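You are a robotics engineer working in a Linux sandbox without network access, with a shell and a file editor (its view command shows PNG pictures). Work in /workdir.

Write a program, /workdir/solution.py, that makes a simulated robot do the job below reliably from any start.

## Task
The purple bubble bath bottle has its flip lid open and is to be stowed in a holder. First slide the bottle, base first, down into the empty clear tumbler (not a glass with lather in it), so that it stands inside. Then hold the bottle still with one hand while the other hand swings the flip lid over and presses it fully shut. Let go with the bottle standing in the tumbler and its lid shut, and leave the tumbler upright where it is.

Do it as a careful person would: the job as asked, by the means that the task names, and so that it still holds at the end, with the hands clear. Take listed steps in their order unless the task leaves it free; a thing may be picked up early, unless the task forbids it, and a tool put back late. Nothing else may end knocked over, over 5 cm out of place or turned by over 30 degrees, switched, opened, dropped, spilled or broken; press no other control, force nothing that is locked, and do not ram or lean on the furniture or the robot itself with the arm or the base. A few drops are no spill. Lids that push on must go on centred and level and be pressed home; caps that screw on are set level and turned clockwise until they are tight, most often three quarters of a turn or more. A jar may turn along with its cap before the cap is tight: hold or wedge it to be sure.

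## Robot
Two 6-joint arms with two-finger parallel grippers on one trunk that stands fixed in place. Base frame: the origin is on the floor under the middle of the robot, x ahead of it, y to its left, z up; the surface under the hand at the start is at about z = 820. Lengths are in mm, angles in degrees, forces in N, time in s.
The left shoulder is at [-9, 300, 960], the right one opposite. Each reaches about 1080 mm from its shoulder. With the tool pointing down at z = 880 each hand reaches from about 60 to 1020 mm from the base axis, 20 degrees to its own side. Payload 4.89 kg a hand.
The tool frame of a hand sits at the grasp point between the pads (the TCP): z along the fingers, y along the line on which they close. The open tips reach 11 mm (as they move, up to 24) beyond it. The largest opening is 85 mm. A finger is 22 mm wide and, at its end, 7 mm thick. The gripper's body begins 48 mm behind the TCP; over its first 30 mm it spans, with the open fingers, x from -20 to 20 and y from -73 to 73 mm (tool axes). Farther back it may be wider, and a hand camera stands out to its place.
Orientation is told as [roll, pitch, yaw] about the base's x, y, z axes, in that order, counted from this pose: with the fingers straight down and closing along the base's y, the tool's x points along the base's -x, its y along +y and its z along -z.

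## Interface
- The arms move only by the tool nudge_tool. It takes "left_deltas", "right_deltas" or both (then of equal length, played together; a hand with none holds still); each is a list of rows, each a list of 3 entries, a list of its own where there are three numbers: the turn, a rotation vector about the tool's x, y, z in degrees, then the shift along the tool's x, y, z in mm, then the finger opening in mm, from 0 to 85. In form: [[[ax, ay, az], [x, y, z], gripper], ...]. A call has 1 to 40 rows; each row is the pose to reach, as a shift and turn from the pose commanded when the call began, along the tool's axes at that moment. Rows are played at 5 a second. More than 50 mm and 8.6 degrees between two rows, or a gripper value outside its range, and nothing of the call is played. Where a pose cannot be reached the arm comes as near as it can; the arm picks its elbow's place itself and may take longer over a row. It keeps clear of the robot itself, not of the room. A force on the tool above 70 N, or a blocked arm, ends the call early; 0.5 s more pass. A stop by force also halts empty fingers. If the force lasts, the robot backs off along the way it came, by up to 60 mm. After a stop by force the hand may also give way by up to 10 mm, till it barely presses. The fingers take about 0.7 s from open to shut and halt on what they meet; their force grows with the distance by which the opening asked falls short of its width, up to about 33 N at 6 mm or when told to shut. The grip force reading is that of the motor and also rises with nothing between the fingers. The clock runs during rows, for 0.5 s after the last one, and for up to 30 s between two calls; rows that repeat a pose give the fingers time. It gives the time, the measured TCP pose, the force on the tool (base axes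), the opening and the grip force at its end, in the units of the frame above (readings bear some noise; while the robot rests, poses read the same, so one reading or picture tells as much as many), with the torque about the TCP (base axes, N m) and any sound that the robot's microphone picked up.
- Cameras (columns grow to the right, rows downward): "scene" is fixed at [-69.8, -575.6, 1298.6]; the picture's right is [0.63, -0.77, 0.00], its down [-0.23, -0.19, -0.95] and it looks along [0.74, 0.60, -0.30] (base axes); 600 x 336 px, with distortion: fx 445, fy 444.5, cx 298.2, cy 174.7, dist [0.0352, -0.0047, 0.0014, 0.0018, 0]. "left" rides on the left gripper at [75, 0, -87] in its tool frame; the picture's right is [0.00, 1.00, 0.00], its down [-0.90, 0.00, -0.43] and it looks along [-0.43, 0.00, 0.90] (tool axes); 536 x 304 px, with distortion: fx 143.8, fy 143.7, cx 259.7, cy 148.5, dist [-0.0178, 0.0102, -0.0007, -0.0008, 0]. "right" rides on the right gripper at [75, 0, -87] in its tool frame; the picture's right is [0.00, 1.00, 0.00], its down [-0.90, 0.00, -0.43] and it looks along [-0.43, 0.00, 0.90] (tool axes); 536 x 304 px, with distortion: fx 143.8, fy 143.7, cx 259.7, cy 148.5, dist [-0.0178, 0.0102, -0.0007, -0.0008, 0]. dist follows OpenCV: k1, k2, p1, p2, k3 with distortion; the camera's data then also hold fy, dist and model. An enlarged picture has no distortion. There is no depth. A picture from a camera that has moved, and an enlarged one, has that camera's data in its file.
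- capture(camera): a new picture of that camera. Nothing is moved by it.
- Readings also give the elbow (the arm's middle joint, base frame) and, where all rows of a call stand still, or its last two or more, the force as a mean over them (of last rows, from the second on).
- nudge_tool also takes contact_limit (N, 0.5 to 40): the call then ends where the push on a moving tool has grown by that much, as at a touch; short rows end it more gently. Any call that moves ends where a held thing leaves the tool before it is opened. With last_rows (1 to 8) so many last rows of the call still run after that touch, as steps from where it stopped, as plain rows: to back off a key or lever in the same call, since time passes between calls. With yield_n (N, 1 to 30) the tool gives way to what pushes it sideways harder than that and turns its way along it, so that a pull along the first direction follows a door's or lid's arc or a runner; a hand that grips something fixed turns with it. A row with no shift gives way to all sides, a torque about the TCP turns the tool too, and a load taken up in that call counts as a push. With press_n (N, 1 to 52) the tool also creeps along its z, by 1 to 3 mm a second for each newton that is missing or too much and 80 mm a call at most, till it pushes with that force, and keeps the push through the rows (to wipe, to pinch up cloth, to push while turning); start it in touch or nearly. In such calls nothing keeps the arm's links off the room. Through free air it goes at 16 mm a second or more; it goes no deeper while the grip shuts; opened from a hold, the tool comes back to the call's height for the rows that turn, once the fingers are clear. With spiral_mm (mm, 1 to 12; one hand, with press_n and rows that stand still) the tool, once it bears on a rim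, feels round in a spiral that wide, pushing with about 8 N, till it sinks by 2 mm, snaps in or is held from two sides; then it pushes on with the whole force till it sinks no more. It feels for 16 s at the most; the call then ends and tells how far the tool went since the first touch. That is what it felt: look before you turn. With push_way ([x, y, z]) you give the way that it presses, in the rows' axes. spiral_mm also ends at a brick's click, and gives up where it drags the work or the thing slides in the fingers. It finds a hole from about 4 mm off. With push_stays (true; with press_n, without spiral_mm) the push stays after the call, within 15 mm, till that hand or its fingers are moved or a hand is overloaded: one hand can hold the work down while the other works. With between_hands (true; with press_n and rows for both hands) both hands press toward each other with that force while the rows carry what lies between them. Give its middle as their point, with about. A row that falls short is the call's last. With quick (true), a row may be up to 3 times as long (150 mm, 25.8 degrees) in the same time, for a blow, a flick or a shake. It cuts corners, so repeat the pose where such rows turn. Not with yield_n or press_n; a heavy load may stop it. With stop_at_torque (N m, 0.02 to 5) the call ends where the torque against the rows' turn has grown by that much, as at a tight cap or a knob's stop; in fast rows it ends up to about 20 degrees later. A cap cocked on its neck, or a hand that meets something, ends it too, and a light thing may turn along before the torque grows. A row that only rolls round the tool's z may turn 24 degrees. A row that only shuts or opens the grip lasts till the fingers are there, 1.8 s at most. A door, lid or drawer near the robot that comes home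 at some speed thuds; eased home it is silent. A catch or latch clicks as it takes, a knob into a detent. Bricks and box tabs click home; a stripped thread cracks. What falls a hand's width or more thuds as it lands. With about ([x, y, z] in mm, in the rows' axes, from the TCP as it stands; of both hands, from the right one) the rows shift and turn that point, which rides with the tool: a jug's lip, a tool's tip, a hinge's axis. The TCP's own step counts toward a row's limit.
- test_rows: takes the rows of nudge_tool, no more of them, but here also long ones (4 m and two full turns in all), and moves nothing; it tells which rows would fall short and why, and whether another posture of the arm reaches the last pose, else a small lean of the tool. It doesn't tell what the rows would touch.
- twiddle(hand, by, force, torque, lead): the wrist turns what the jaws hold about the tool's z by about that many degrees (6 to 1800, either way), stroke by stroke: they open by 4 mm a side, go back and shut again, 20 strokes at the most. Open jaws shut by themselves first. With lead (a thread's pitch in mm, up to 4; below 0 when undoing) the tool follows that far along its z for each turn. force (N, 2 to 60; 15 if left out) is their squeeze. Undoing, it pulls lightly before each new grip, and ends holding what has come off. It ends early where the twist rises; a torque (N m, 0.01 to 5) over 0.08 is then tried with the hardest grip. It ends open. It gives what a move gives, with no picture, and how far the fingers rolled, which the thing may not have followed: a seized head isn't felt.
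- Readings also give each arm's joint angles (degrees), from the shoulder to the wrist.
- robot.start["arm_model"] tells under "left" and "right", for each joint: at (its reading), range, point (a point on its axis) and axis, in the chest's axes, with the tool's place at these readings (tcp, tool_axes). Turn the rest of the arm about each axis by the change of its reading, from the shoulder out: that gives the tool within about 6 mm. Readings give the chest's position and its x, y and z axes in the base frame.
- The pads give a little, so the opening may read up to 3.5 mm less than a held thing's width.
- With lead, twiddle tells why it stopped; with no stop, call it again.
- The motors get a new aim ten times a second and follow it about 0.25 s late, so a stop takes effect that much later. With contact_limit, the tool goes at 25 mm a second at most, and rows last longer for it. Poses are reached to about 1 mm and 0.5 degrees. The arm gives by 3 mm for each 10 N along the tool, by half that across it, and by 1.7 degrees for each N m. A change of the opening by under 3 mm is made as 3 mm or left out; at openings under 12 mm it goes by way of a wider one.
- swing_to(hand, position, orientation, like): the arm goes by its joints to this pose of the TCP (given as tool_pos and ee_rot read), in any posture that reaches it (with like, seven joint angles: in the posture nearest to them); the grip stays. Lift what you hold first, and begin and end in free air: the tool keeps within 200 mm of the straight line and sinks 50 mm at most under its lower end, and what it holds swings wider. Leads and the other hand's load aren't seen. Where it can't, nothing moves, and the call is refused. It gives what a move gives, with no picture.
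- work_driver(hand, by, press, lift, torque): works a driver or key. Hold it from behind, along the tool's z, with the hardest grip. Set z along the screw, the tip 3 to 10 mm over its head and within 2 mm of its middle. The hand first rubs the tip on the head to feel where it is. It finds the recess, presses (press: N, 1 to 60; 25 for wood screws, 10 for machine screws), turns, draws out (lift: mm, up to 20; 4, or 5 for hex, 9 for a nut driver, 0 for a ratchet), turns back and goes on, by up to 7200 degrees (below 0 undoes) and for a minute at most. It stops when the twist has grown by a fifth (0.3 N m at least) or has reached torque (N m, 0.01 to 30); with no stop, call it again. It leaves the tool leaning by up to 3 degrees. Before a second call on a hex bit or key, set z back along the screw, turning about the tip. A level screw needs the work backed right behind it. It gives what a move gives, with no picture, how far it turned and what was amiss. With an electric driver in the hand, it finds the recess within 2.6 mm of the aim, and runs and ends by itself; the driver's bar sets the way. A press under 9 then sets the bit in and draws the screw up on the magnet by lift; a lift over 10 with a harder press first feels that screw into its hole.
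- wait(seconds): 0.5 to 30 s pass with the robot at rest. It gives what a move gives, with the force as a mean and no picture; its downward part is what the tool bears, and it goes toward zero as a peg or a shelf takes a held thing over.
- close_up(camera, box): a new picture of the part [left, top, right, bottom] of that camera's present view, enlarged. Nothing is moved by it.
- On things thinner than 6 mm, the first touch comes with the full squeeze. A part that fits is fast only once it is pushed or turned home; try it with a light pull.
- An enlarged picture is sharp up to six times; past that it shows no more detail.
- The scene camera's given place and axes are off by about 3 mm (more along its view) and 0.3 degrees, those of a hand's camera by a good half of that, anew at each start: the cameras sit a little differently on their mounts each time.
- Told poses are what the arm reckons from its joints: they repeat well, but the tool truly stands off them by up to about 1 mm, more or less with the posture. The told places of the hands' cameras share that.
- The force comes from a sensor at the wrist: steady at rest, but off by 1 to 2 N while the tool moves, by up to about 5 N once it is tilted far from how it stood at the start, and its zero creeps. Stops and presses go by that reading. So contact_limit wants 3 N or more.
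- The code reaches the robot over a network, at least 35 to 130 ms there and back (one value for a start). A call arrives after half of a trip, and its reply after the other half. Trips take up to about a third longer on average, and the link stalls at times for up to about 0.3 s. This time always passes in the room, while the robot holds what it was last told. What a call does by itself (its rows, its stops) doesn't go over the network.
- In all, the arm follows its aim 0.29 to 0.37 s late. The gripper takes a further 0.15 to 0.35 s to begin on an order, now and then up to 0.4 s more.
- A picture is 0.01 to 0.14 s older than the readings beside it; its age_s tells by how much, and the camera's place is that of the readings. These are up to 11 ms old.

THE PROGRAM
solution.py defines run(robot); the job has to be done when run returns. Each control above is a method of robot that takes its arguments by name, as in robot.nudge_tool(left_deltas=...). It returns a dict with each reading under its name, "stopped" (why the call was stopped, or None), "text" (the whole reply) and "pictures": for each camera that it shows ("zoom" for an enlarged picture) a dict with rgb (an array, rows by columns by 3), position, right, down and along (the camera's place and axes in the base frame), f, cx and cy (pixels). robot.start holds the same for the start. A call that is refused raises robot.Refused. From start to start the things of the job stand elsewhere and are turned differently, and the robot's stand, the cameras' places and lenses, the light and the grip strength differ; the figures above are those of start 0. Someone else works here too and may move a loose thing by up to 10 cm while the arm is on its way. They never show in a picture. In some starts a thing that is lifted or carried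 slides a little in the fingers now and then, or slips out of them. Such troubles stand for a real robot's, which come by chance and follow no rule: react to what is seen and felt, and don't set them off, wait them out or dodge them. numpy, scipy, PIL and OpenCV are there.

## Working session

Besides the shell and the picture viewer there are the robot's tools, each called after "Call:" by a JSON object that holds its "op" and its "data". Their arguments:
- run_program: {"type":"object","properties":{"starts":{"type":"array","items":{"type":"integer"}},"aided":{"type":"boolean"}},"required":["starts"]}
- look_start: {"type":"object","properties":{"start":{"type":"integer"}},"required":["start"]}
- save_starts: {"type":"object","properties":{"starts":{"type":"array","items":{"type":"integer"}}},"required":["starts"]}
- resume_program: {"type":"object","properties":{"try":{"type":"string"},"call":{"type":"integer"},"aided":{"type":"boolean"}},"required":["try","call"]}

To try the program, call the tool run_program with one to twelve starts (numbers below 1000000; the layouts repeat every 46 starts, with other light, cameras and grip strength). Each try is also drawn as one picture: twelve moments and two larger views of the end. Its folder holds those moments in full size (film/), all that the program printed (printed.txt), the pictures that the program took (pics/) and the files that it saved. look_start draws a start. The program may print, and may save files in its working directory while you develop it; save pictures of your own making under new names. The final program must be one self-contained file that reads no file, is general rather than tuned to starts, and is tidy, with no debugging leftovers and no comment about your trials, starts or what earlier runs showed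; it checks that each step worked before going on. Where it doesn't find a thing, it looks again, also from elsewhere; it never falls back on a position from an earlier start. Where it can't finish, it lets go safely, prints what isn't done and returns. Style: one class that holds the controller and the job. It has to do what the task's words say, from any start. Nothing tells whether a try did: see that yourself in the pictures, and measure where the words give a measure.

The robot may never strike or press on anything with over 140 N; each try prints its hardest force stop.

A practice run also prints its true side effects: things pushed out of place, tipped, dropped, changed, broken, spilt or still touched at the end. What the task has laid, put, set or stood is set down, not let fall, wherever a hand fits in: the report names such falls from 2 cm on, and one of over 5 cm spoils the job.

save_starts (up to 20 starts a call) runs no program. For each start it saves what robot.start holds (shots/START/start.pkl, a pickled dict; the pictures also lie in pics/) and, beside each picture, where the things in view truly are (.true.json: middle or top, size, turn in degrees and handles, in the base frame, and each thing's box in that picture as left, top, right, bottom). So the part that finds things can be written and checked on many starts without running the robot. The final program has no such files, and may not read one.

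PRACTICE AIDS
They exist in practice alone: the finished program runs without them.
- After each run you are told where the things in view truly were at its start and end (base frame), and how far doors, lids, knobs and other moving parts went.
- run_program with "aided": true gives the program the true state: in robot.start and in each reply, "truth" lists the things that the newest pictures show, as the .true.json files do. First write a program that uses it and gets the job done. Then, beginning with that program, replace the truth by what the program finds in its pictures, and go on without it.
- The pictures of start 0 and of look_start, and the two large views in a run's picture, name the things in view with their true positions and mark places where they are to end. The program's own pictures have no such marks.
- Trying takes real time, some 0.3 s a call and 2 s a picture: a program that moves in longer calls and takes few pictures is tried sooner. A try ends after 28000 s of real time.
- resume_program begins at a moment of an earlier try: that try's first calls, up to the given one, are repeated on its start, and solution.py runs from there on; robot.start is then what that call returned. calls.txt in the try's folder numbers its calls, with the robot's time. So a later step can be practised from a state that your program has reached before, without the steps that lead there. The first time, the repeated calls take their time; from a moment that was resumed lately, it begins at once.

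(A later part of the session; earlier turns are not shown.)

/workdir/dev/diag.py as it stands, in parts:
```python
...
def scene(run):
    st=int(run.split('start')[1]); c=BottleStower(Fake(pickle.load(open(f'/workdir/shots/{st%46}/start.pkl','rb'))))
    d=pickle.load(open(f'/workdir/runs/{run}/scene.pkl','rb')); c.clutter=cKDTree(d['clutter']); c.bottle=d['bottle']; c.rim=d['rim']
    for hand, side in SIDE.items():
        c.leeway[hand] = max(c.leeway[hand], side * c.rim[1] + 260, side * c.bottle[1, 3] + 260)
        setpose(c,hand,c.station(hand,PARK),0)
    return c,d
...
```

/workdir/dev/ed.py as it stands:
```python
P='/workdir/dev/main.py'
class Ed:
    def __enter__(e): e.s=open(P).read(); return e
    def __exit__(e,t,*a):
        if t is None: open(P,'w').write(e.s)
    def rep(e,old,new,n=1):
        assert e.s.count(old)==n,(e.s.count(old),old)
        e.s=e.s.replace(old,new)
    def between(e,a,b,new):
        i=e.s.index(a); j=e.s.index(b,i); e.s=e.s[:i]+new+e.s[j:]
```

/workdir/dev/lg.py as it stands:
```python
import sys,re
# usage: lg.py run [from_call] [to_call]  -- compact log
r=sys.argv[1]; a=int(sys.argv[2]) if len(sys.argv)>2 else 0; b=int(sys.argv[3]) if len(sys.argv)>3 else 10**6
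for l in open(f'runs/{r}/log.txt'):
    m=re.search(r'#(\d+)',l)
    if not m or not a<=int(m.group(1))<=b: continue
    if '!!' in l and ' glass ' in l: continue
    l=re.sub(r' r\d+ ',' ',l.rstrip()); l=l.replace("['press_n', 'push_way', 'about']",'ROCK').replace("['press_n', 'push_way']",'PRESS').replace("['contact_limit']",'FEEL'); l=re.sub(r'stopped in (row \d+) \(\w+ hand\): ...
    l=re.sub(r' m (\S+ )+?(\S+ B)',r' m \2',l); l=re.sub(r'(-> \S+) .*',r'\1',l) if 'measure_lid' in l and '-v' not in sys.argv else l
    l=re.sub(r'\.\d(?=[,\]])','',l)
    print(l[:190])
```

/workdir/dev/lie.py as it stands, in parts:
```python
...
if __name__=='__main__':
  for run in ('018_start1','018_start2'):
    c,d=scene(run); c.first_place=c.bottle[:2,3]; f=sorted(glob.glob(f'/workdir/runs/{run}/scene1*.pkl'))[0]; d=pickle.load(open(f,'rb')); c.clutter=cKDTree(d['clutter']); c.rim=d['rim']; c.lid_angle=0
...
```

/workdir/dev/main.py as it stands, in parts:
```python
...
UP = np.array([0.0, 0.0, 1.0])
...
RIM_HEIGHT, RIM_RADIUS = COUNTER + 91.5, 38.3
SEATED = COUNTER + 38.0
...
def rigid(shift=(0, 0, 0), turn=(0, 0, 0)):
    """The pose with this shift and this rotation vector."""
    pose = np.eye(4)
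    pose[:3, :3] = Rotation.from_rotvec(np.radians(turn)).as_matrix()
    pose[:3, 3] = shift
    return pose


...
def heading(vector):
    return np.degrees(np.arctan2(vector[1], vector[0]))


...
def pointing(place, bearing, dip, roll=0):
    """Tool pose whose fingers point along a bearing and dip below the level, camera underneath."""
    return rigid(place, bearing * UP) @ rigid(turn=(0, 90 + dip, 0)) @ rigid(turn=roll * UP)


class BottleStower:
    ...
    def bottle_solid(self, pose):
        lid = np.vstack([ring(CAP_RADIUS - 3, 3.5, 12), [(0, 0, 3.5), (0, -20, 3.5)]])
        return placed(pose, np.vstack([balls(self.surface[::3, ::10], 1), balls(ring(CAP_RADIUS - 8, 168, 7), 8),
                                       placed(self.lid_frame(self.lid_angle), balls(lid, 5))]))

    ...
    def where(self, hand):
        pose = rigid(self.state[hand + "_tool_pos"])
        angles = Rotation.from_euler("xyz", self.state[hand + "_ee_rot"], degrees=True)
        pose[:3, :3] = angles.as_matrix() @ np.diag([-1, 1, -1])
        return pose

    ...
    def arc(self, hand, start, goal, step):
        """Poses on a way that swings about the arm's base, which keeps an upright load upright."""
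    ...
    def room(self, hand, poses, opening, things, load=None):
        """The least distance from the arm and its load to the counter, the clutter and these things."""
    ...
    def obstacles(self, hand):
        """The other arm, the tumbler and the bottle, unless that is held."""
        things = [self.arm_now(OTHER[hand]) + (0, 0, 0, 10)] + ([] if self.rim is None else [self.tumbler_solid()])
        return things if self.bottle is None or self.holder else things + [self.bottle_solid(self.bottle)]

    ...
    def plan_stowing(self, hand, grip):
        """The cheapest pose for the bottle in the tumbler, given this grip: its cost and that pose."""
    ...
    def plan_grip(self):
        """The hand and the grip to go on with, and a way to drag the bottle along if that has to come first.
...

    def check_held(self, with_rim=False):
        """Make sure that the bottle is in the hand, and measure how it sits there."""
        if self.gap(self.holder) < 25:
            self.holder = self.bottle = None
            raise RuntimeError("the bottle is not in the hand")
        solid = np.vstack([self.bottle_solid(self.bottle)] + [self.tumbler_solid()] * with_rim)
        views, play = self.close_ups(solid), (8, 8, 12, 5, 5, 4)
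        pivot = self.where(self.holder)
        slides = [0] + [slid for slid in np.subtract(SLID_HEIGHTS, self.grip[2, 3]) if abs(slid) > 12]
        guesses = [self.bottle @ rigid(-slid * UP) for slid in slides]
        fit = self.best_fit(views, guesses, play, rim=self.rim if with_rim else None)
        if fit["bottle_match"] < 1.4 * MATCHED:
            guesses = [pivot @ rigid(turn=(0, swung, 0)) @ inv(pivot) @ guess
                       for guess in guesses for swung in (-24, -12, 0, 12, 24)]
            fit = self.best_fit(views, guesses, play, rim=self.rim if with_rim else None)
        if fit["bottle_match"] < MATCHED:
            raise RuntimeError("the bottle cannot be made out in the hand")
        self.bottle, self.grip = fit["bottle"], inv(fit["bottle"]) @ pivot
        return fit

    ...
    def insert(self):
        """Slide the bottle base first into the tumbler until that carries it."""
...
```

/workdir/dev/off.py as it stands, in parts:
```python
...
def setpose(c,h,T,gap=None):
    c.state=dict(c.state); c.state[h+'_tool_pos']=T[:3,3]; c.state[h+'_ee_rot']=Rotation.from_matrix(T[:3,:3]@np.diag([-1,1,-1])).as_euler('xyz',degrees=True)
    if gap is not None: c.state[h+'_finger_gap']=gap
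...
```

Call:
{"op": "run_program", "data": {"starts": [13,21,19,26,27,30,31,33,1,2], "aided": true}}

```text
start 13: the program ran to its end; ended at 357 s after 181 calls; force stops 0; side effects: none; picture: runs/027_start13/film.png
truly, at the start (base frame, mm): bubble bath bottle middle [873.0, 67.0, 908.0], turned 61.0 degrees; spare tumbler middle [608.0, -222.0, 866.0], turned 163.0 degrees; bubble bath bottle flip lid middle [847.0, 82.0, 1014.0], turned to 110.0 degrees (shut 0.0, open 150.0); white lid middle [870.0, -170.0, 1030.0], turned -105.0 degrees
truly, at the end (base frame, mm): bubble bath bottle middle [608.0, -220.0, 944.0], turned 36.0 degrees; spare tumbler middle [608.0, -222.0, 866.0], turned 158.0 degrees; bubble bath bottle flip lid middle [609.0, -219.0, 1037.0], turned to -0.0 degrees (shut 0.0, open 150.0)
truly, parts that move: bubble bath bottle flip lid turns from 0 (shut) to 150 (open) degrees: 110 at the start, -0 to 110 on the way, -0 at the end; wall cabinet mirror door turns from 0 (shut) to 105 (open) degrees: 0 at the start, 0 to 0 on the way, 0 at the end; dish soap pump slides from 0 (shut) to 15 (open) mm: -0 at the start, -0 to -0 on the way, -0 at the end; top right drawer slides from 0 (shut) to 380 (open) mm: 0 at the start, 0 to 0 on the way, 0 at the end; top left drawer slides from 0 (shut) to 380 (open) mm: 0 at the start, 0 to 0 on the way, 0 at the end; brown hair clip wing turns from 0 (shut) to 50 (open) degrees: -0 at the start, -0 to -0 on the way, -0 at the end
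Setback: the bottle has slid too far in the fingers.
Done: the bottle stands in the tumbler with its lid shut.

start 21: the program ran to its end; ended at 267 s after 133 calls; force stops 0; side effects: none; picture: runs/027_start21/film.png
truly, at the start (base frame, mm): bubble bath bottle middle [926.0, 52.0, 908.0], turned 94.0 degrees; spare tumbler middle [762.0, -15.0, 866.0], turned -15.0 degrees; bubble bath bottle flip lid middle [896.0, 50.0, 1014.0], turned to 110.0 degrees (shut 0.0, open 150.0)
truly, at the end (base frame, mm): bubble bath bottle middle [767.0, -19.0, 941.0], turned 133.0 degrees; spare tumbler middle [760.0, -14.0, 866.0], turned -13.0 degrees; bubble bath bottle flip lid middle [774.0, -25.0, 1034.0], turned to -0.0 degrees (shut 0.0, open 150.0)
truly, parts that move: bubble bath bottle flip lid turns from 0 (shut) to 150 (open) degrees: 110 at the start, -0 to 110.4 on the way, -0 at the end; wall cabinet mirror door turns from 0 (shut) to 105 (open) degrees: 0 at the start, 0 to 0 on the way, 0 at the end; dish soap pump slides from 0 (shut) to 15 (open) mm: -0 at the start, -0 to -0 on the way, -0 at the end; top right drawer slides from 0 (shut) to 380 (open) mm: 0 at the start, 0 to 0 on the way, 0 at the end; top left drawer slides from 0 (shut) to 380 (open) mm: 0 at the start, 0 to 0 on the way, 0 at the end; hair dryer switch slides from 0 (shut) to 22 (open) mm: -0 at the start, -0 to -0 on the way, -0 at the end
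Done: the bottle stands in the tumbler with its lid shut.

start 19: the program ran to its end; ended at 328 s after 181 calls; force stops 0; side effects: none; picture: runs/027_start19/film.png
truly, at the start (base frame, mm): bubble bath bottle middle [653.0, -85.0, 908.0], turned -99.0 degrees; spare tumbler middle [767.0, 0.0, 866.0], turned 129.0 degrees; bubble bath bottle flip lid middle [682.0, -90.0, 1014.0], turned to 110.0 degrees (shut 0.0, open 150.0); lid middle [812.0, 248.0, 964.0], turned -135.0 degrees; white lid middle [870.0, -170.0, 1030.0], turned -105.0 degrees
truly, at the end (base frame, mm): bubble bath bottle middle [767.0, 2.0, 943.0], turned -108.0 degrees; spare tumbler middle [766.0, 1.0, 866.0], turned 131.0 degrees; bubble bath bottle flip lid middle [768.0, 3.0, 1035.0], turned to -0.0 degrees (shut 0.0, open 150.0)
truly, parts that move: bubble bath bottle flip lid turns from 0 (shut) to 150 (open) degrees: 110 at the start, -0 to 111.1 on the way, -0 at the end; wall cabinet mirror door turns from 0 (shut) to 105 (open) degrees: 0 at the start, 0 to 0 on the way, 0 at the end; dish soap pump slides from 0 (shut) to 15 (open) mm: -0 at the start, -0 to -0 on the way, -0 at the end; top right drawer slides from 0 (shut) to 380 (open) mm: 0 at the start, 0 to 0 on the way, 0 at the end; brown hair clip wing turns from 0 (shut) to 50 (open) degrees: -0 at the start, -0 to -0 on the way, -0 at the end
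Setback: the bottle has slid too far in the fingers.
Done: the bottle stands in the tumbler with its lid shut.

start 26: the program ran to its end; ended at 189 s after 109 calls; force stops 0; side effects: none; picture: runs/027_start26/film.png
truly, at the start (base frame, mm): bubble bath bottle middle [726.0, 159.0, 908.0], turned 27.0 degrees; spare tumbler middle [530.0, -204.0, 866.0], turned -66.0 degrees; bubble bath bottle flip lid middle [712.0, 186.0, 1014.0], turned to 110.0 degrees (shut 0.0, open 150.0); wall cabinet mirror door middle [762.0, 634.0, 1429.0], turned to 0.0 degrees (shut 0.0, open 105.0); white lid middle [870.0, -170.0, 1030.0], turned -105.0 degrees
truly, at the end (base frame, mm): bubble bath bottle middle [530.0, -203.0, 943.0], turned -1.0 degrees; spare tumbler middle [529.0, -205.0, 866.0], turned -68.0 degrees; bubble bath bottle flip lid middle [531.0, -203.0, 1035.0], turned to -0.0 degrees (shut 0.0, open 150.0)
truly, parts that move: bubble bath bottle flip lid turns from 0 (shut) to 150 (open) degrees: 110 at the start, -0 to 110.3 on the way, -0 at the end; wall cabinet mirror door turns from 0 (shut) to 105 (open) degrees: 0 at the start, 0 to 0 on the way, 0 at the end; dish soap pump slides from 0 (shut) to 15 (open) mm: -0 at the start, -0 to -0 on the way, -0 at the end; top right drawer slides from 0 (shut) to 380 (open) mm: 0 at the start, 0 to 0 on the way, 0 at the end; top left drawer slides from 0 (shut) to 380 (open) mm: 0 at the start, 0 to 0 on the way, 0 at the end
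Done: the bottle stands in the tumbler with its lid shut.

start 27: the simulator could not run this start; take another

start 30: the program ran to its end; ended at 202 s after 114 calls; force stops 0; side effects: none; picture: runs/027_start30/film.png
truly, at the start (base frame, mm): bubble bath bottle middle [420.0, 445.0, 908.0], turned 127.0 degrees; spare tumbler middle [394.0, 237.0, 866.0], turned -138.0 degrees; bubble bath bottle flip lid middle [396.0, 427.0, 1014.0], turned to 110.0 degrees (shut 0.0, open 150.0); lid middle [348.0, 750.0, 964.0], turned -90.0 degrees; white lid middle [685.0, 495.0, 1030.0], turned -60.0 degrees; deodorant can middle [348.0, 750.0, 897.0], turned -90.0 degrees; water bottle middle [685.0, 495.0, 926.0], turned -60.0 degrees
truly, at the end (base frame, mm): bubble bath bottle middle [395.0, 237.0, 943.0], turned 61.0 degrees; spare tumbler middle [394.0, 237.0, 866.0], turned -137.0 degrees; bubble bath bottle flip lid middle [395.0, 238.0, 1036.0], turned to -0.0 degrees (shut 0.0, open 150.0)
truly, parts that move: bubble bath bottle flip lid turns from 0 (shut) to 150 (open) degrees: 110 at the start, -0 to 110.3 on the way, -0 at the end; dish soap pump slides from 0 (shut) to 15 (open) mm: -0 at the start, -0 to -0 on the way, -0 at the end; foam soap pump slides from 0 (shut) to 15 (open) mm: -0 at the start, -0 to -0 on the way, -0 at the end; tap lever turns from 0 (shut) to 25 (open) degrees: -0 at the start, -0 to -0 on the way, -0 at the end; temperature lever turns from -45 (shut) to 45 (open) degrees: -3 at the start, -3 to -3 on the way, -3 at the end; socket lid turns from 0 (shut) to 100 (open) degrees: -0 at the start, -0 to -0 on the way, -0 at the end; top right drawer slides from 0 (shut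) to 380 (open) mm: 0 at the start, 0 to 0 on the way, 0 at the end
Done: the bottle stands in the tumbler with its lid shut.

start 31: the program ran to its end; ended at 337 s after 182 calls; force stops 0; side effects: none; picture: runs/027_start31/film.png
truly, at the start (base frame, mm): bubble bath bottle middle [910.0, 267.0, 908.0], turned -142.0 degrees; spare tumbler middle [689.0, 14.0, 866.0], turned -65.0 degrees; bubble bath bottle flip lid middle [928.0, 243.0, 1014.0], turned to 110.0 degrees (shut 0.0, open 150.0); wall cabinet mirror door middle [762.0, 634.0, 1429.0], turned to 0.0 degrees (shut 0.0, open 105.0)
truly, at the end (base frame, mm): bubble bath bottle middle [693.0, 10.0, 940.0], turned 157.0 degrees; spare tumbler middle [686.0, 14.0, 866.0], turned -67.0 degrees; bubble bath bottle flip lid middle [702.0, 6.0, 1032.0], turned to -0.0 degrees (shut 0.0, open 150.0)
truly, parts that move: bubble bath bottle flip lid turns from 0 (shut) to 150 (open) degrees: 110 at the start, -0 to 110 on the way, -0 at the end; wall cabinet mirror door turns from 0 (shut) to 105 (open) degrees: 0 at the start, 0 to 0 on the way, 0 at the end; dish soap pump slides from 0 (shut) to 15 (open) mm: -0 at the start, -0 to -0 on the way, -0 at the end; brown hair clip wing turns from 0 (shut) to 50 (open) degrees: -0 at the start, -0 to -0 on the way, -0 at the end; top left drawer slides from 0 (shut) to 380 (open) mm: 0 at the start, 0 to 0 on the way, 0 at the end; top right drawer slides from 0 (shut) to 380 (open) mm: 0 at the start, 0 to 0 on the way, 0 at the end
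Setback: the bottle has slid too far in the fingers.
Done: the bottle stands in the tumbler with its lid shut.

start 33: the program ran to its end; ended at 1080 s after 584 calls; force stops 0; side effects: none; picture: runs/027_start33/film.png
truly, at the start (base frame, mm): bubble bath bottle middle [539.0, 613.0, 908.0], turned 38.0 degrees; spare tumbler middle [349.0, 377.0, 866.0], turned -88.0 degrees; bubble bath bottle flip lid middle [521.0, 636.0, 1014.0], turned to 110.0 degrees (shut 0.0, open 150.0); white lid middle [685.0, 495.0, 1030.0], turned -60.0 degrees; lid middle [430.0, 628.0, 964.0], turned -90.0 degrees; deodorant can middle [430.0, 628.0, 897.0], turned -90.0 degrees; dish soap pump middle [773.0, 549.0, 991.0], slid to -0.0 (shut 0.0, open 15.0); water bottle middle [685.0, 495.0, 926.0], turned -60.0 degrees; paper bag middle [672.0, 697.0, 881.0]; face cloth middle [677.0, 694.0, 833.0], its own corners [[618.0, 756.0, 825.0], [614.0, 747.0, 830.0], [599.0, 737.0, 832.0], [620.0, 756.0, 840.0]], 28% lying open; dish soap bottle middle [775.0, 555.0, 889.0], turned -70.0 degrees
truly, at the end (base frame, mm): bubble bath bottle middle [535.0, 613.0, 908.0], turned 40.0 degrees; spare tumbler middle [349.0, 377.0, 866.0], turned -88.0 degrees; bubble bath bottle flip lid middle [516.0, 636.0, 1014.0], turned to 111.2 degrees (shut 0.0, open 150.0)
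truly, parts that move: bubble bath bottle flip lid turns from 0 (shut) to 150 (open) degrees: 110 at the start, 110 to 111.2 on the way, 111.2 at the end; dish soap pump slides from 0 (shut) to 15 (open) mm: -0 at the start, -0 to -0 on the way, -0 at the end; foam soap pump slides from 0 (shut) to 15 (open) mm: -0 at the start, -0 to -0 on the way, -0 at the end; tap lever turns from 0 (shut) to 25 (open) degrees: -0 at the start, -0 to -0 on the way, -0 at the end; temperature lever turns from -45 (shut) to 45 (open) degrees: -3 at the start, -3 to -3 on the way, -3 at the end; socket lid turns from 0 (shut) to 100 (open) degrees: -0 at the start, -0 to -0 on the way, -0 at the end; hair dryer switch slides from 0 (shut) to 22 (open) mm: -0 at the start, -0 to -0 on the way, -0 at the end; brown hair clip wing turns from 0 (shut) to 50 (open) degrees: -0 at the start, -0 to -0 on the way, -0 at the end
Setback: the left arm has no free way.
Setback: the left arm has no free way.
Setback: the left arm has no free way.
Setback: the left arm has no free way.
Setback: the left arm has no free way.
Setback: the left arm has no free way.
Setback: the left arm has no free way.
Setback: the left arm has no free way.
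Not done: the bottle is not known to stand in the tumbler.
Not done: the lid is not known to be pressed shut.

start 1: the program ran to its end; ended at 220 s after 131 calls; force stops 0; side effects: none; picture: runs/027_start1/film.png
truly, at the start (base frame, mm): bubble bath bottle middle [825.0, 131.0, 908.0], turned -149.0 degrees; spare tumbler middle [559.0, -97.0, 866.0], turned -137.0 degrees; bubble bath bottle flip lid middle [840.0, 105.0, 1014.0], turned to 110.0 degrees (shut 0.0, open 150.0); lid middle [819.0, 241.0, 964.0], turned -135.0 degrees; deodorant can middle [819.0, 241.0, 897.0], turned -135.0 degrees
truly, at the end (base frame, mm): bubble bath bottle middle [563.0, -95.0, 940.0], turned -146.0 degrees; spare tumbler middle [556.0, -99.0, 866.0], turned -138.0 degrees; bubble bath bottle flip lid middle [571.0, -90.0, 1033.0], turned to -0.0 degrees (shut 0.0, open 150.0)
truly, parts that move: bubble bath bottle flip lid turns from 0 (shut) to 150 (open) degrees: 110 at the start, -0 to 110.8 on the way, -0 at the end; wall cabinet mirror door turns from 0 (shut) to 105 (open) degrees: 0 at the start, 0 to 0 on the way, 0 at the end; dish soap pump slides from 0 (shut) to 15 (open) mm: -0 at the start, -0 to -0 on the way, -0 at the end; top right drawer slides from 0 (shut) to 380 (open) mm: 0 at the start, 0 to 0 on the way, 0 at the end; top left drawer slides from 0 (shut) to 380 (open) mm: 0 at the start, 0 to 0 on the way, 0 at the end
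Done: the bottle stands in the tumbler with its lid shut.

start 2: the program ran to its end; ended at 242 s after 145 calls; force stops 0; side effects: none; picture: runs/027_start2/film.png
truly, at the start (base frame, mm): bubble bath bottle middle [759.0, -57.0, 908.0], turned 3.0 degrees; spare tumbler middle [508.0, -223.0, 866.0], turned -145.0 degrees; bubble bath bottle flip lid middle [757.0, -27.0, 1014.0], turned to 110.0 degrees (shut 0.0, open 150.0); white lid middle [870.0, -170.0, 1030.0], turned -105.0 degrees; water bottle middle [870.0, -170.0, 926.0], turned -105.0 degrees; lid middle [742.0, 64.0, 964.0], turned -135.0 degrees
truly, at the end (base frame, mm): bubble bath bottle middle [510.0, -229.0, 941.0], turned -61.0 degrees; spare tumbler middle [504.0, -222.0, 866.0], turned -145.0 degrees; bubble bath bottle flip lid middle [516.0, -236.0, 1033.0], turned to -0.0 degrees (shut 0.0, open 150.0)
truly, parts that move: bubble bath bottle flip lid turns from 0 (shut) to 150 (open) degrees: 110 at the start, -0 to 110.8 on the way, -0 at the end; wall cabinet mirror door turns from 0 (shut) to 105 (open) degrees: 0 at the start, 0 to 0 on the way, 0 at the end; dish soap pump slides from 0 (shut) to 15 (open) mm: -0 at the start, -0 to -0 on the way, -0 at the end; top right drawer slides from 0 (shut) to 380 (open) mm: 0 at the start, 0 to 0 on the way, 0 at the end; brown hair clip wing turns from 0 (shut) to 50 (open) degrees: -0 at the start, -0 to -0 on the way, -0 at the end
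Done: the bottle stands in the tumbler with its lid shut.
```

```bash
cd /workdir; python dev/lg.py 027_start33 40 115 | cut -c1-170; for s in 21 31 1 2 26; do echo -n "$s: "; grep -E "plan_grip" runs/027_start$s/log.txt | cut -d' ' -f5-9 | tr '\n' ';'; grep -E " (seat|check_held|let_go|attempt|swing_lid|close_on) " runs/027_start$s/log.txt | sed -E 's/^#([0-9]+) t([0-9]+) r[0-9]+ ([a-z_]+).*ttilt ([0-9]+).*/\3@\2:\4/' | sed 's/check_held/c/' | tail -11| tr '\n' ' ' | cut -c1-200; echo; done
```

```text
#45 t76 check_bottle m 0.38 B [538, 612, 820] yaw 38 tilt 0.6 err [-1, -0, -0] -0 ttilt 0 Terr [-2, -0] lid 110/110
#45 t76 measure_lid -> 110.0
#45 t76 plan_grip left bearing 90 dip 46 cost 23.1 allow 6 h 109 drag None
#56 t108 check_bottle m 0.65 B [539, 611, 820] yaw 36 tilt 0.5 err [-0, -1, 0] -2 ttilt 0 Terr [-2, -0] lid 110/110
#60 t111 check_bottle m 0.67 B [539, 611, 820] yaw 36 tilt 0.6 err [-0, -1, 0] -2 ttilt 0 Terr [-2, -0] lid 110/110
#64 t113 check_bottle m 0.62 B [539, 610, 820] yaw 36 tilt 0.5 err [-0, -2, 0] -2 ttilt 0 Terr [-2, -0] lid 110/110
#65 t116 close_on B [539, 610, 820] yaw 36 tilt 0.5 err [0, -1, 0] -2 ttilt 0 Terr [-2, -0] lid 110/110 grip [0, -3, 108] gap 66.3
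#69 t118 check_held m 0.67 B [538, 609, 931] yaw 37 tilt 0.9 err [-0, -1, 2] -1 ttilt 0 Terr [-2, -0] lid 110/110 grip [0, -4, 107] gap 66.3
#71 t130 attempt B [538, 609, 931] yaw 37 tilt 0.9 err [-0, -1, 2] -1 ttilt 0 Terr [-2, -0] lid 110/110 grip [0, -4, 107] gap 66.3
     #73 left FEEL [541, 607, 931] F [2, 1, -1] gap 66.3  []
     #74 left FEEL [541, 608, 929] F [1, 0, -1] gap 66.3 row 2 []
#74 t138 set_down B [538, 611, 821] yaw 37 tilt 0.2 err [-1, -0, 1] -1 ttilt 1 Terr [-2, -0] lid 110/110 grip [0, -4, 107] gap 66.3
#76 t142 let_go B [538, 611, 821] yaw 37 tilt 0.2 err [-1, -1, 1] -1 ttilt 0 Terr [-2, -0] lid 110/110
#79 t151 clear_hands B [538, 611, 821] yaw 37 tilt 0.2 err [-1, -1, 1] -1 ttilt 0 Terr [-2, -0] lid 110/110
#114 t190 find_tumbler m /0.19 B [538, 611, 821] yaw 37 tilt 0.2 err [-1, -1, 1] -1 ttilt 0 Terr [-3, -0] lid 110/110
#114 t190 find_bottle m 0.56 B [540, 618, 820] yaw 36 tilt 0.8 err [0, 5, -0] -2 ttilt 0 Terr [-3, -0] lid 110/110
21: right bearing -90 dip 35;left bearing 180 dip 22;c@169:0 c@174:0 seat@198:2 c@198:2 let_go@204:3 close_on@232:3 c@235:3 swing_lid@250:4 c@250:4 let_go@256:6 attempt@256:6 

31: left bearing 180 dip 35;left bearing 180 dip 35;c@246:0 c@263:1 c@266:1 c@270:1 seat@294:3 c@294:3 c@299:3 swing_lid@320:5 c@320:5 let_go@326:6 attempt@326:6 

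1: right bearing 180 dip 35;right bearing 180 dip 22;c@126:1 c@130:1 seat@158:5 c@158:5 let_go@164:6 close_on@182:6 c@186:6 swing_lid@203:6 c@203:6 let_go@209:6 attempt@209:6 

2: left bearing 0 dip 22;left bearing 0 dip 22;c@146:1 c@150:1 seat@178:2 c@178:2 let_go@184:4 close_on@202:5 c@207:5 swing_lid@224:5 c@224:5 let_go@229:6 attempt@229:6 

26: right bearing 0 dip 35;c@106:0 c@121:1 c@124:1 c@128:1 seat@151:1 c@151:1 c@156:1 swing_lid@173:1 c@173:1 let_go@179:1 attempt@179:1 
```

View /workdir/runs/027_start33/film.png

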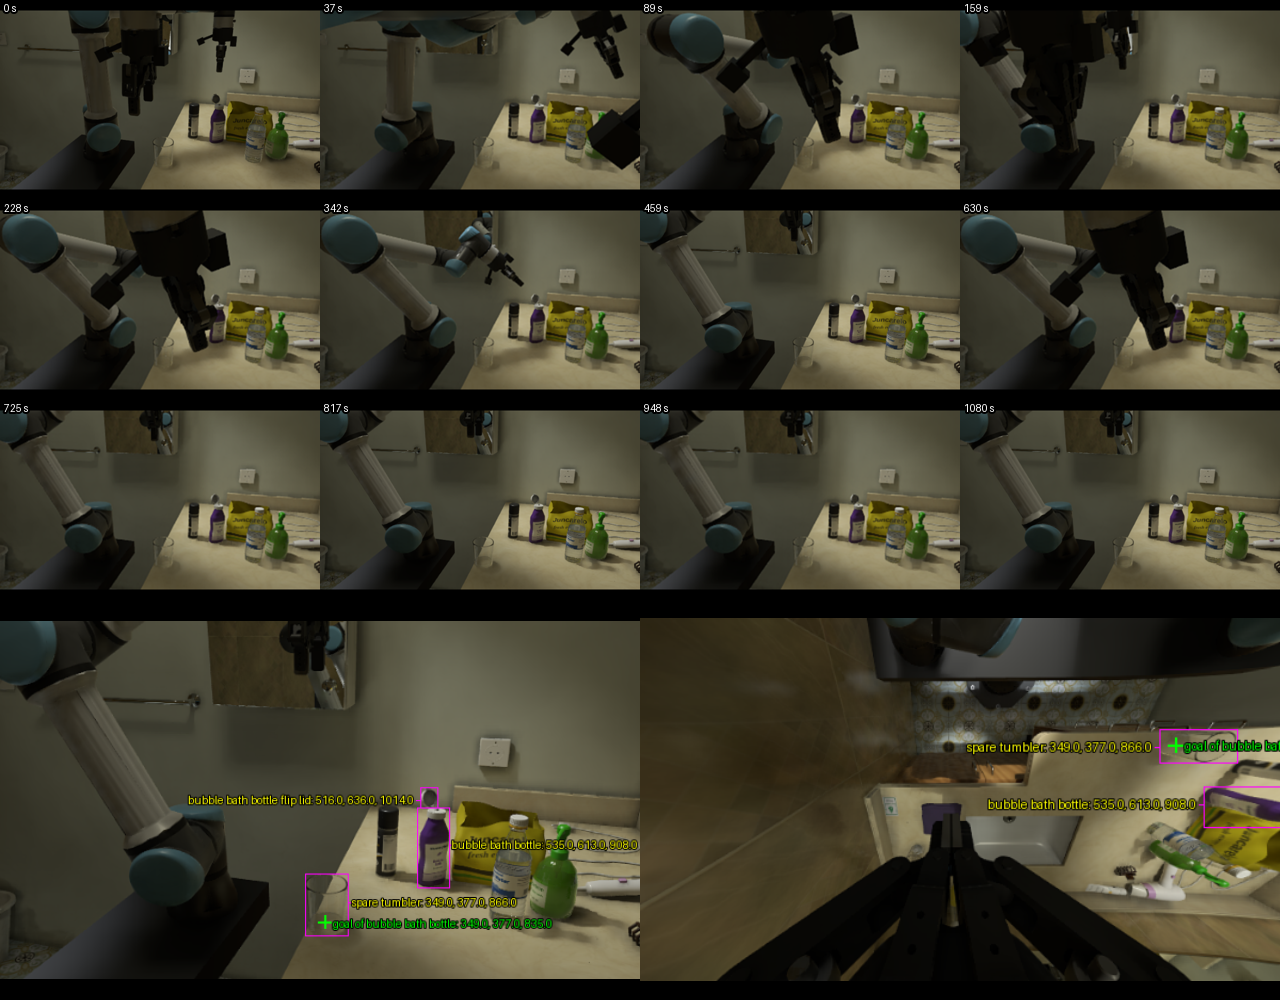

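```bash
cd /workdir; python - <<'E'
import cv2,numpy as np
ims=[]
for r in ('027_start26','027_start2','025_start21','018_start1','025_start20','016_start29'):
    im=cv2.imread(f'runs/{r}/film.png'); h=im.shape[0]; im=im[h-385:h-15,:640].copy(); cv2.putText(im,r,(5,20),0,0.6,(255,255,255),1); ims.append(im)
cv2.imwrite('view/t.png',np.vstack([np.hstack(ims[i:i+3]) for i in (0,3)]))
E
```

```text
(no output)
```

View /workdir/view/t.png

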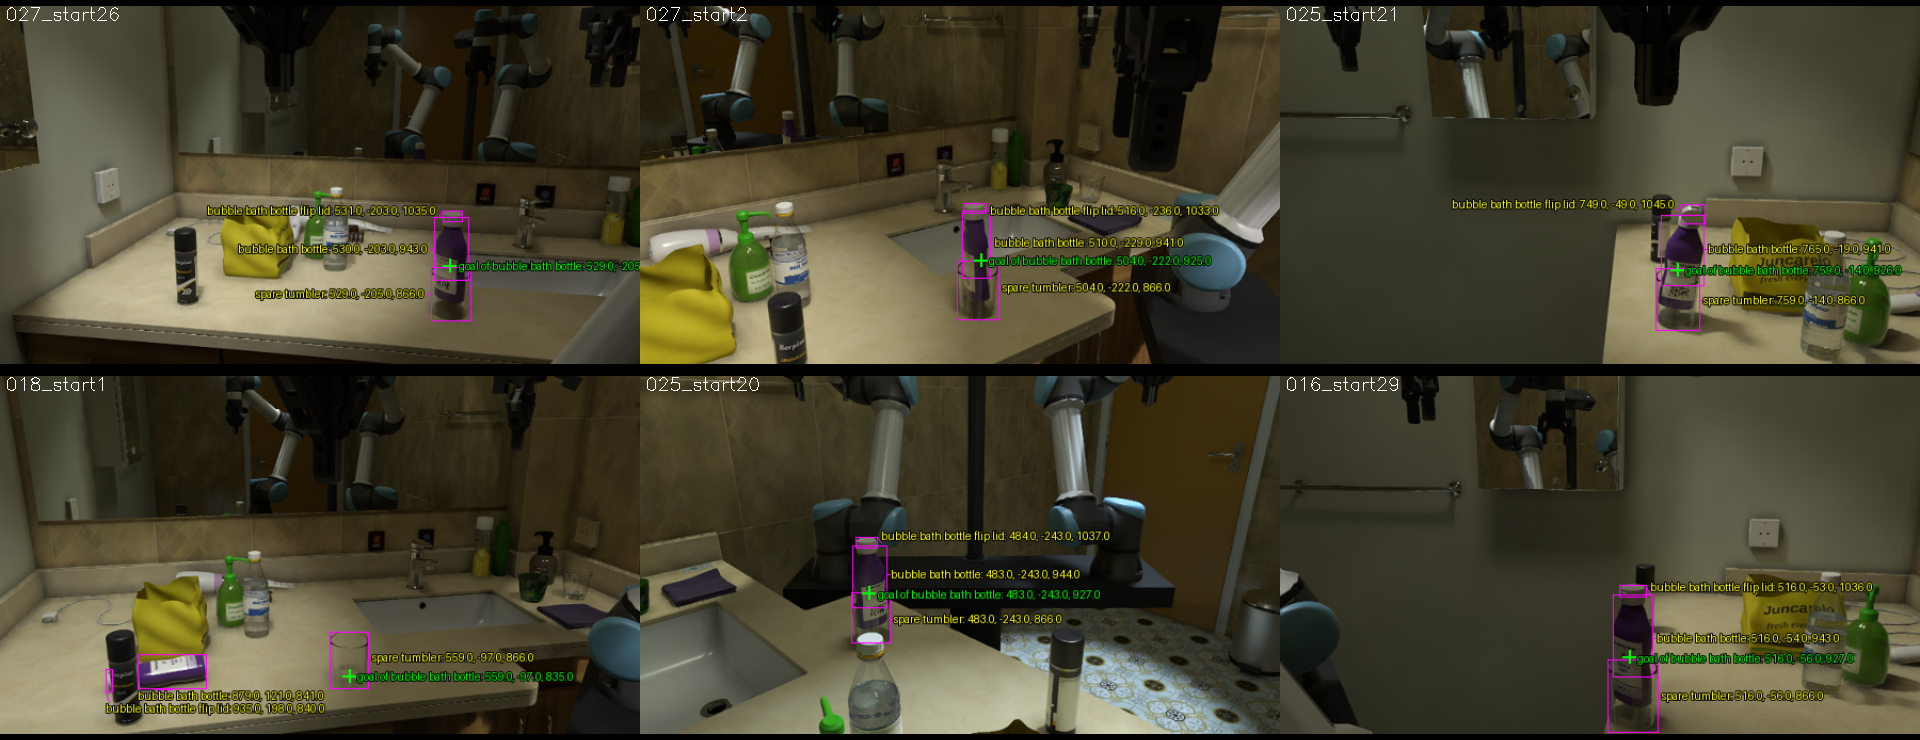

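View /workdir/start0/pics/000_scene.png

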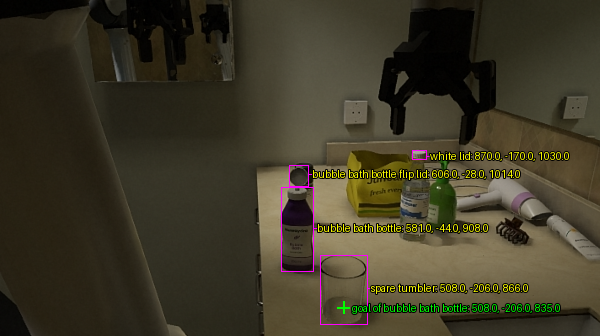

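```bash
cd /workdir
python - <<'E'
import sys; sys.path.insert(0,'dev')
from ed import Ed
with Ed() as e:
    e.rep("        while self.bottle[2, 3] > height - 12:\n            axes, before = self.where(self.holder)[:3, :3], self.bottle[2, 3]\n","        for _ in range(3):\n            axes = self.where(self.holder)[:3, :3]\n")
    e.rep("            if self.bottle[2, 3] > before - 0.8 or height < SEATED:\n","            if self.bottle[2, 3] < min(height, SEATED - 2):\n")
E
cat > /tmp/t.py <<'E'
import sys; sys.path.insert(0,'/workdir/dev')
from diag import *
c,d=scene('027_start33')
hand,grip,way=c.plan_grip(); print(hand,c.allowance,c.plan_cost)
cost,target=c.plan_stowing(hand,grip); print('stow',cost,heading(target[:3,0]),heading((target@grip)[:3,2]))
c.holder=hand; c.grip=grip; c.bottle=rigid(110*UP)@c.bottle; setpose(c,hand,c.bottle@grip,66)
goal=rigid((RIM_HEIGHT+55-SEATED)*UP)@target@grip; start=c.where(hand); load=c.bottle_solid(inv(grip))
print(start[:3,3],heading(start[:3,2]),goal[:3,3])
for level in (0,1140,1200,1270):
    above=[rigid(max(0,level-p[2,3])*UP)@p for p in (start,goal)]
    way=[start,*above,goal]; poses=[p for a,b in zip(way,way[1:]) if not np.allclose(a,b) for p in c.arc(hand,a,b,22)]
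    print(level,[ (int(r) if np.isfinite(r) else 'X') for r in (c.room(hand,[p],66,c.obstacles(hand),load) for p in poses)])
E
python /tmp/t.py; sed -n 70,72p runs/027_start33/calls.txt; python dev/lg.py 027_start33 115 | grep -E "plan_grip|attempt|close_on" | cut -c1-150
```

```text
left 12 16.169262613019736
stow 7.139043812412306 -59.999999999999986 -59.999999999999986
[ 537.11274002  614.76963589 1038.48045043] 37.49486496988806 [ 345.31134098  380.00275286 1075.096699  ]
0 [30, 36, 41, 49, 58, 67, 79, 90, 95, 99, 101, 99, 97, 95, 93, 85, 74, 65, 58, 54, 54, 55, 57, 58]
1140 [27, 27, 33, 42, 54, 66, 78, 86, 88, 91, 94, 97, 100, 105, 108, 106, 105, 103, 101, 99, 97, 95, 93, 91, 89, 88, 85, 83, 82, 80, 78, 76, 76, 76, 76, 76, 76, 75, 67, 58]
1200 [28, 34, 51, 70, 85, 99, 114, 122, 120, 118, 116, 114, 112, 110, 108, 106, 105, 103, 101, 99, 97, 95, 93, 91, 89, 88, 85, 83, 82, 80, 78, 76, 76, 76, 76, 76, 76, 76, 74, 58]
1270 [27, 28, 36, 49, 62, 76, 85, 95, 106, 117, 122, 122, 122, 122, 122, 122, 120, 118, 116, 114, 112, 110, 108, 106, 105, 103, 101, 99, 97, 95, 93, 91, 89, 88, 85, 83, 82, 80, 78, 76, 76, 76, 76, 76, 76, 76, 76, 76, 76, 76, 76, 76, 76, 76, 71, 58]
70 127.9 s nudge_tool
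71 129.8 s nudge_tool
72 131.2 s nudge_tool
#120 t217 plan_grip left bearing 90 dip 46 cost 20.8 allow 6 h 109 drag None
#138 t252 close_on B [538, 610, 820] yaw 37 tilt 0.5 err [1, -2, 0] -2 ttilt 1 Terr [-3, -0] lid 110/110 grip [-0, -3, 108] gap 66.3
#144 t265 attempt B [538, 610, 932] yaw 37 tilt 1.4 err [-0, -1, 1] -2 ttilt 1 Terr [-3, -0] lid 110/110 grip [0, -5, 106] gap 66.3
#193 t351 plan_grip left bearing 90 dip 46 cost 23.1 allow 0 h 109 drag None
#211 t386 close_on B [538, 610, 820] yaw 37 tilt 0.6 err [0, -1, 0] -2 ttilt 1 Terr [-3, -0] lid 110/110 grip [0, -2, 108] gap 66.3
#217 t401 attempt B [537, 611, 931] yaw 38 tilt 1.0 err [-0, -1, 2] -1 ttilt 1 Terr [-3, -0] lid 110/110 grip [1, -3, 107] gap 66.3
#265 t485 plan_grip left bearing 90 dip 46 cost 21.3 allow 6 h 109 drag None
#283 t520 close_on B [538, 610, 821] yaw 37 tilt 0.6 err [0, -0, 0] -2 ttilt 1 Terr [-2, -0] lid 110/110 grip [-0, -3, 109] gap 66.3
#289 t535 attempt B [538, 611, 931] yaw 38 tilt 1.3 err [-0, -0, 1] -1 ttilt 1 Terr [-2, -0] lid 110/110 grip [1, -4, 107] gap 66.3
#337 t619 plan_grip left bearing 90 dip 46 cost 23.2 allow 0 h 109 drag None
#355 t654 close_on B [538, 611, 821] yaw 37 tilt 0.6 err [1, -1, 0] -2 ttilt 1 Terr [-3, -0] lid 110/111 grip [-0, -3, 108] gap 66.3
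#361 t668 attempt B [537, 612, 931] yaw 38 tilt 1.4 err [-0, -1, 2] -1 ttilt 1 Terr [-3, -0] lid 110/111 grip [1, -4, 107] gap 66.3
#409 t750 plan_grip left bearing 90 dip 46 cost 23.0 allow 0 h 109 drag None
#427 t784 close_on B [537, 610, 821] yaw 38 tilt 0.5 err [0, -1, 0] -1 ttilt 1 Terr [-3, -0] lid 110/111 grip [-0, -2, 109] gap 66.3
#433 t798 attempt B [537, 611, 931] yaw 38 tilt 1.3 err [-0, -0, 1] -1 ttilt 1 Terr [-3, -0] lid 110/111 grip [0, -4, 107] gap 66.3
#481 t881 plan_grip left bearing 90 dip 46 cost 23.0 allow 0 h 109 drag None
#499 t916 close_on B [536, 610, 820] yaw 38 tilt 0.6 err [0, -0, 0] -1 ttilt 1 Terr [-2, 0] lid 110/111 grip [0, -3, 108] gap 66.3
#505 t930 attempt B [536, 610, 932] yaw 38 tilt 1.2 err [-0, -0, 1] -1 ttilt 1 Terr [-2, 0] lid 110/111 grip [0, -4, 106] gap 66.3
#553 t1012 plan_grip left bearing 90 dip 46 cost 22.7 allow 0 h 109 drag None
#571 t1047 close_on B [536, 610, 820] yaw 38 tilt 0.6 err [0, -1, 0] -2 ttilt 1 Terr [-3, -0] lid 110/111 grip [-0, -3, 108] gap 66.3
#577 t1061 attempt B [535, 610, 932] yaw 39 tilt 1.1 err [-0, -0, 2] -1 ttilt 1 Terr [-3, -0] lid 110/111 grip [0, -4, 106] gap 66.3
```

```bash
cd /workdir; cat > /tmp/t.py <<'E'
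import sys; sys.path.insert(0,'/workdir/dev')
from diag import *
c,d=scene('027_start33'); c.allowance=6
c.bottle=rigid((538.5,612,820),38*UP)
hand='left'; grip=pointing(105*UP,90,46)@rigid(-5*UP)
cost,target=c.plan_stowing(hand,grip); print('stow',cost,heading(target[:3,0]),heading((target@grip)[:3,2]))
c.holder=hand; c.grip=grip; c.bottle=rigid(110*UP)@c.bottle; setpose(c,hand,c.bottle@grip,66)
goal=rigid((RIM_HEIGHT+55-SEATED)*UP)@target@grip; start=c.where(hand); load=c.bottle_solid(inv(grip))
print(start[:3,3],heading(start[:3,2]),goal[:3,3])
for level in (0,1140,1200):
    above=[rigid(max(0,level-p[2,3])*UP)@p for p in (start,goal)]
    way=[start,*above,goal]; poses=[p for a,b in zip(way,way[1:]) if not np.allclose(a,b) for p in c.arc(hand,a,b,22)]
    print(level,[ (int(r) if np.isfinite(r) else 'X') for r in (c.room(hand,[p],66,c.obstacles(hand),load) for p in poses)])
    print([round(heading(p[:3,2])) for p in poses[::3]], [round(np.degrees(np.arcsin(-p[2,2]))) for p in poses[::3]])
E
python /tmp/t.py
```

```text
stow 7.218373735619511 -144.0 -54.00000000000003
[ 540.63837199  609.26300867 1038.596699  ] 127.99999999999997 [ 345.00643718  379.80474601 1075.096699  ]
0 [41, 33, 25, 16, 8, 8, 7, 7, 15, 27, 39, 53, 65, 77, 70, 63, 'X', 'X', 'X', 'X', 'X', 'X', 'X', 'X', 'X', 'X', 'X', 'X', 'X', 'X', 'X', 46, 47, 48, 49, 50, 50, 51, 52, 53, 53, 54, 55, 55, 56, 57, 58, 58]
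[132, 143, 154, 165, 176, -173, -162, -150, -139, -128, -117, -106, -95, -84, -73, -61] [46, 46, 46, 46, 46, 46, 46, 46, 46, 46, 46, 46, 46, 46, 46, 46]
1140 [25, 25, 30, 38, 49, 61, 72, 79, 70, 64, 59, 55, 52, 51, 54, 59, 65, 71, 77, 85, 95, 105, 115, 126, 'X', 'X', 'X', 'X', 'X', 'X', 'X', 'X', 'X', 'X', 'X', 'X', 'X', 'X', 'X', 108, 106, 104, 102, 100, 98, 95, 93, 91, 89, 87, 84, 81, 79, 77, 75, 73, 73, 73, 73, 73, 73, 73, 67, 58]
[128, 128, 128, 135, 147, 158, 169, 180, -169, -158, -147, -136, -124, -113, -102, -91, -80, -69, -58, -54, -54, -54] [46, 46, 46, 46, 46, 46, 46, 46, 46, 46, 46, 46, 46, 46, 46, 46, 46, 46, 46, 46, 46, 46]
1200 [26, 31, 47, 65, 79, 93, 108, 125, 120, 117, 114, 112, 111, 110, 112, 114, 117, 120, 124, 129, 143, 142, 140, 138, 'X', 'X', 'X', 'X', 'X', 'X', 'X', 'X', 'X', 'X', 'X', 'X', 'X', 'X', 'X', 108, 106, 104, 102, 100, 98, 95, 93, 91, 89, 87, 84, 81, 79, 77, 75, 73, 73, 73, 73, 73, 73, 73, 73, 58]
[128, 128, 128, 135, 147, 158, 169, 180, -169, -158, -147, -136, -124, -113, -102, -91, -80, -69, -58, -54, -54, -54] [46, 46, 46, 46, 46, 46, 46, 46, 46, 46, 46, 46, 46, 46, 46, 46, 46, 46, 46, 46, 46, 46]
```

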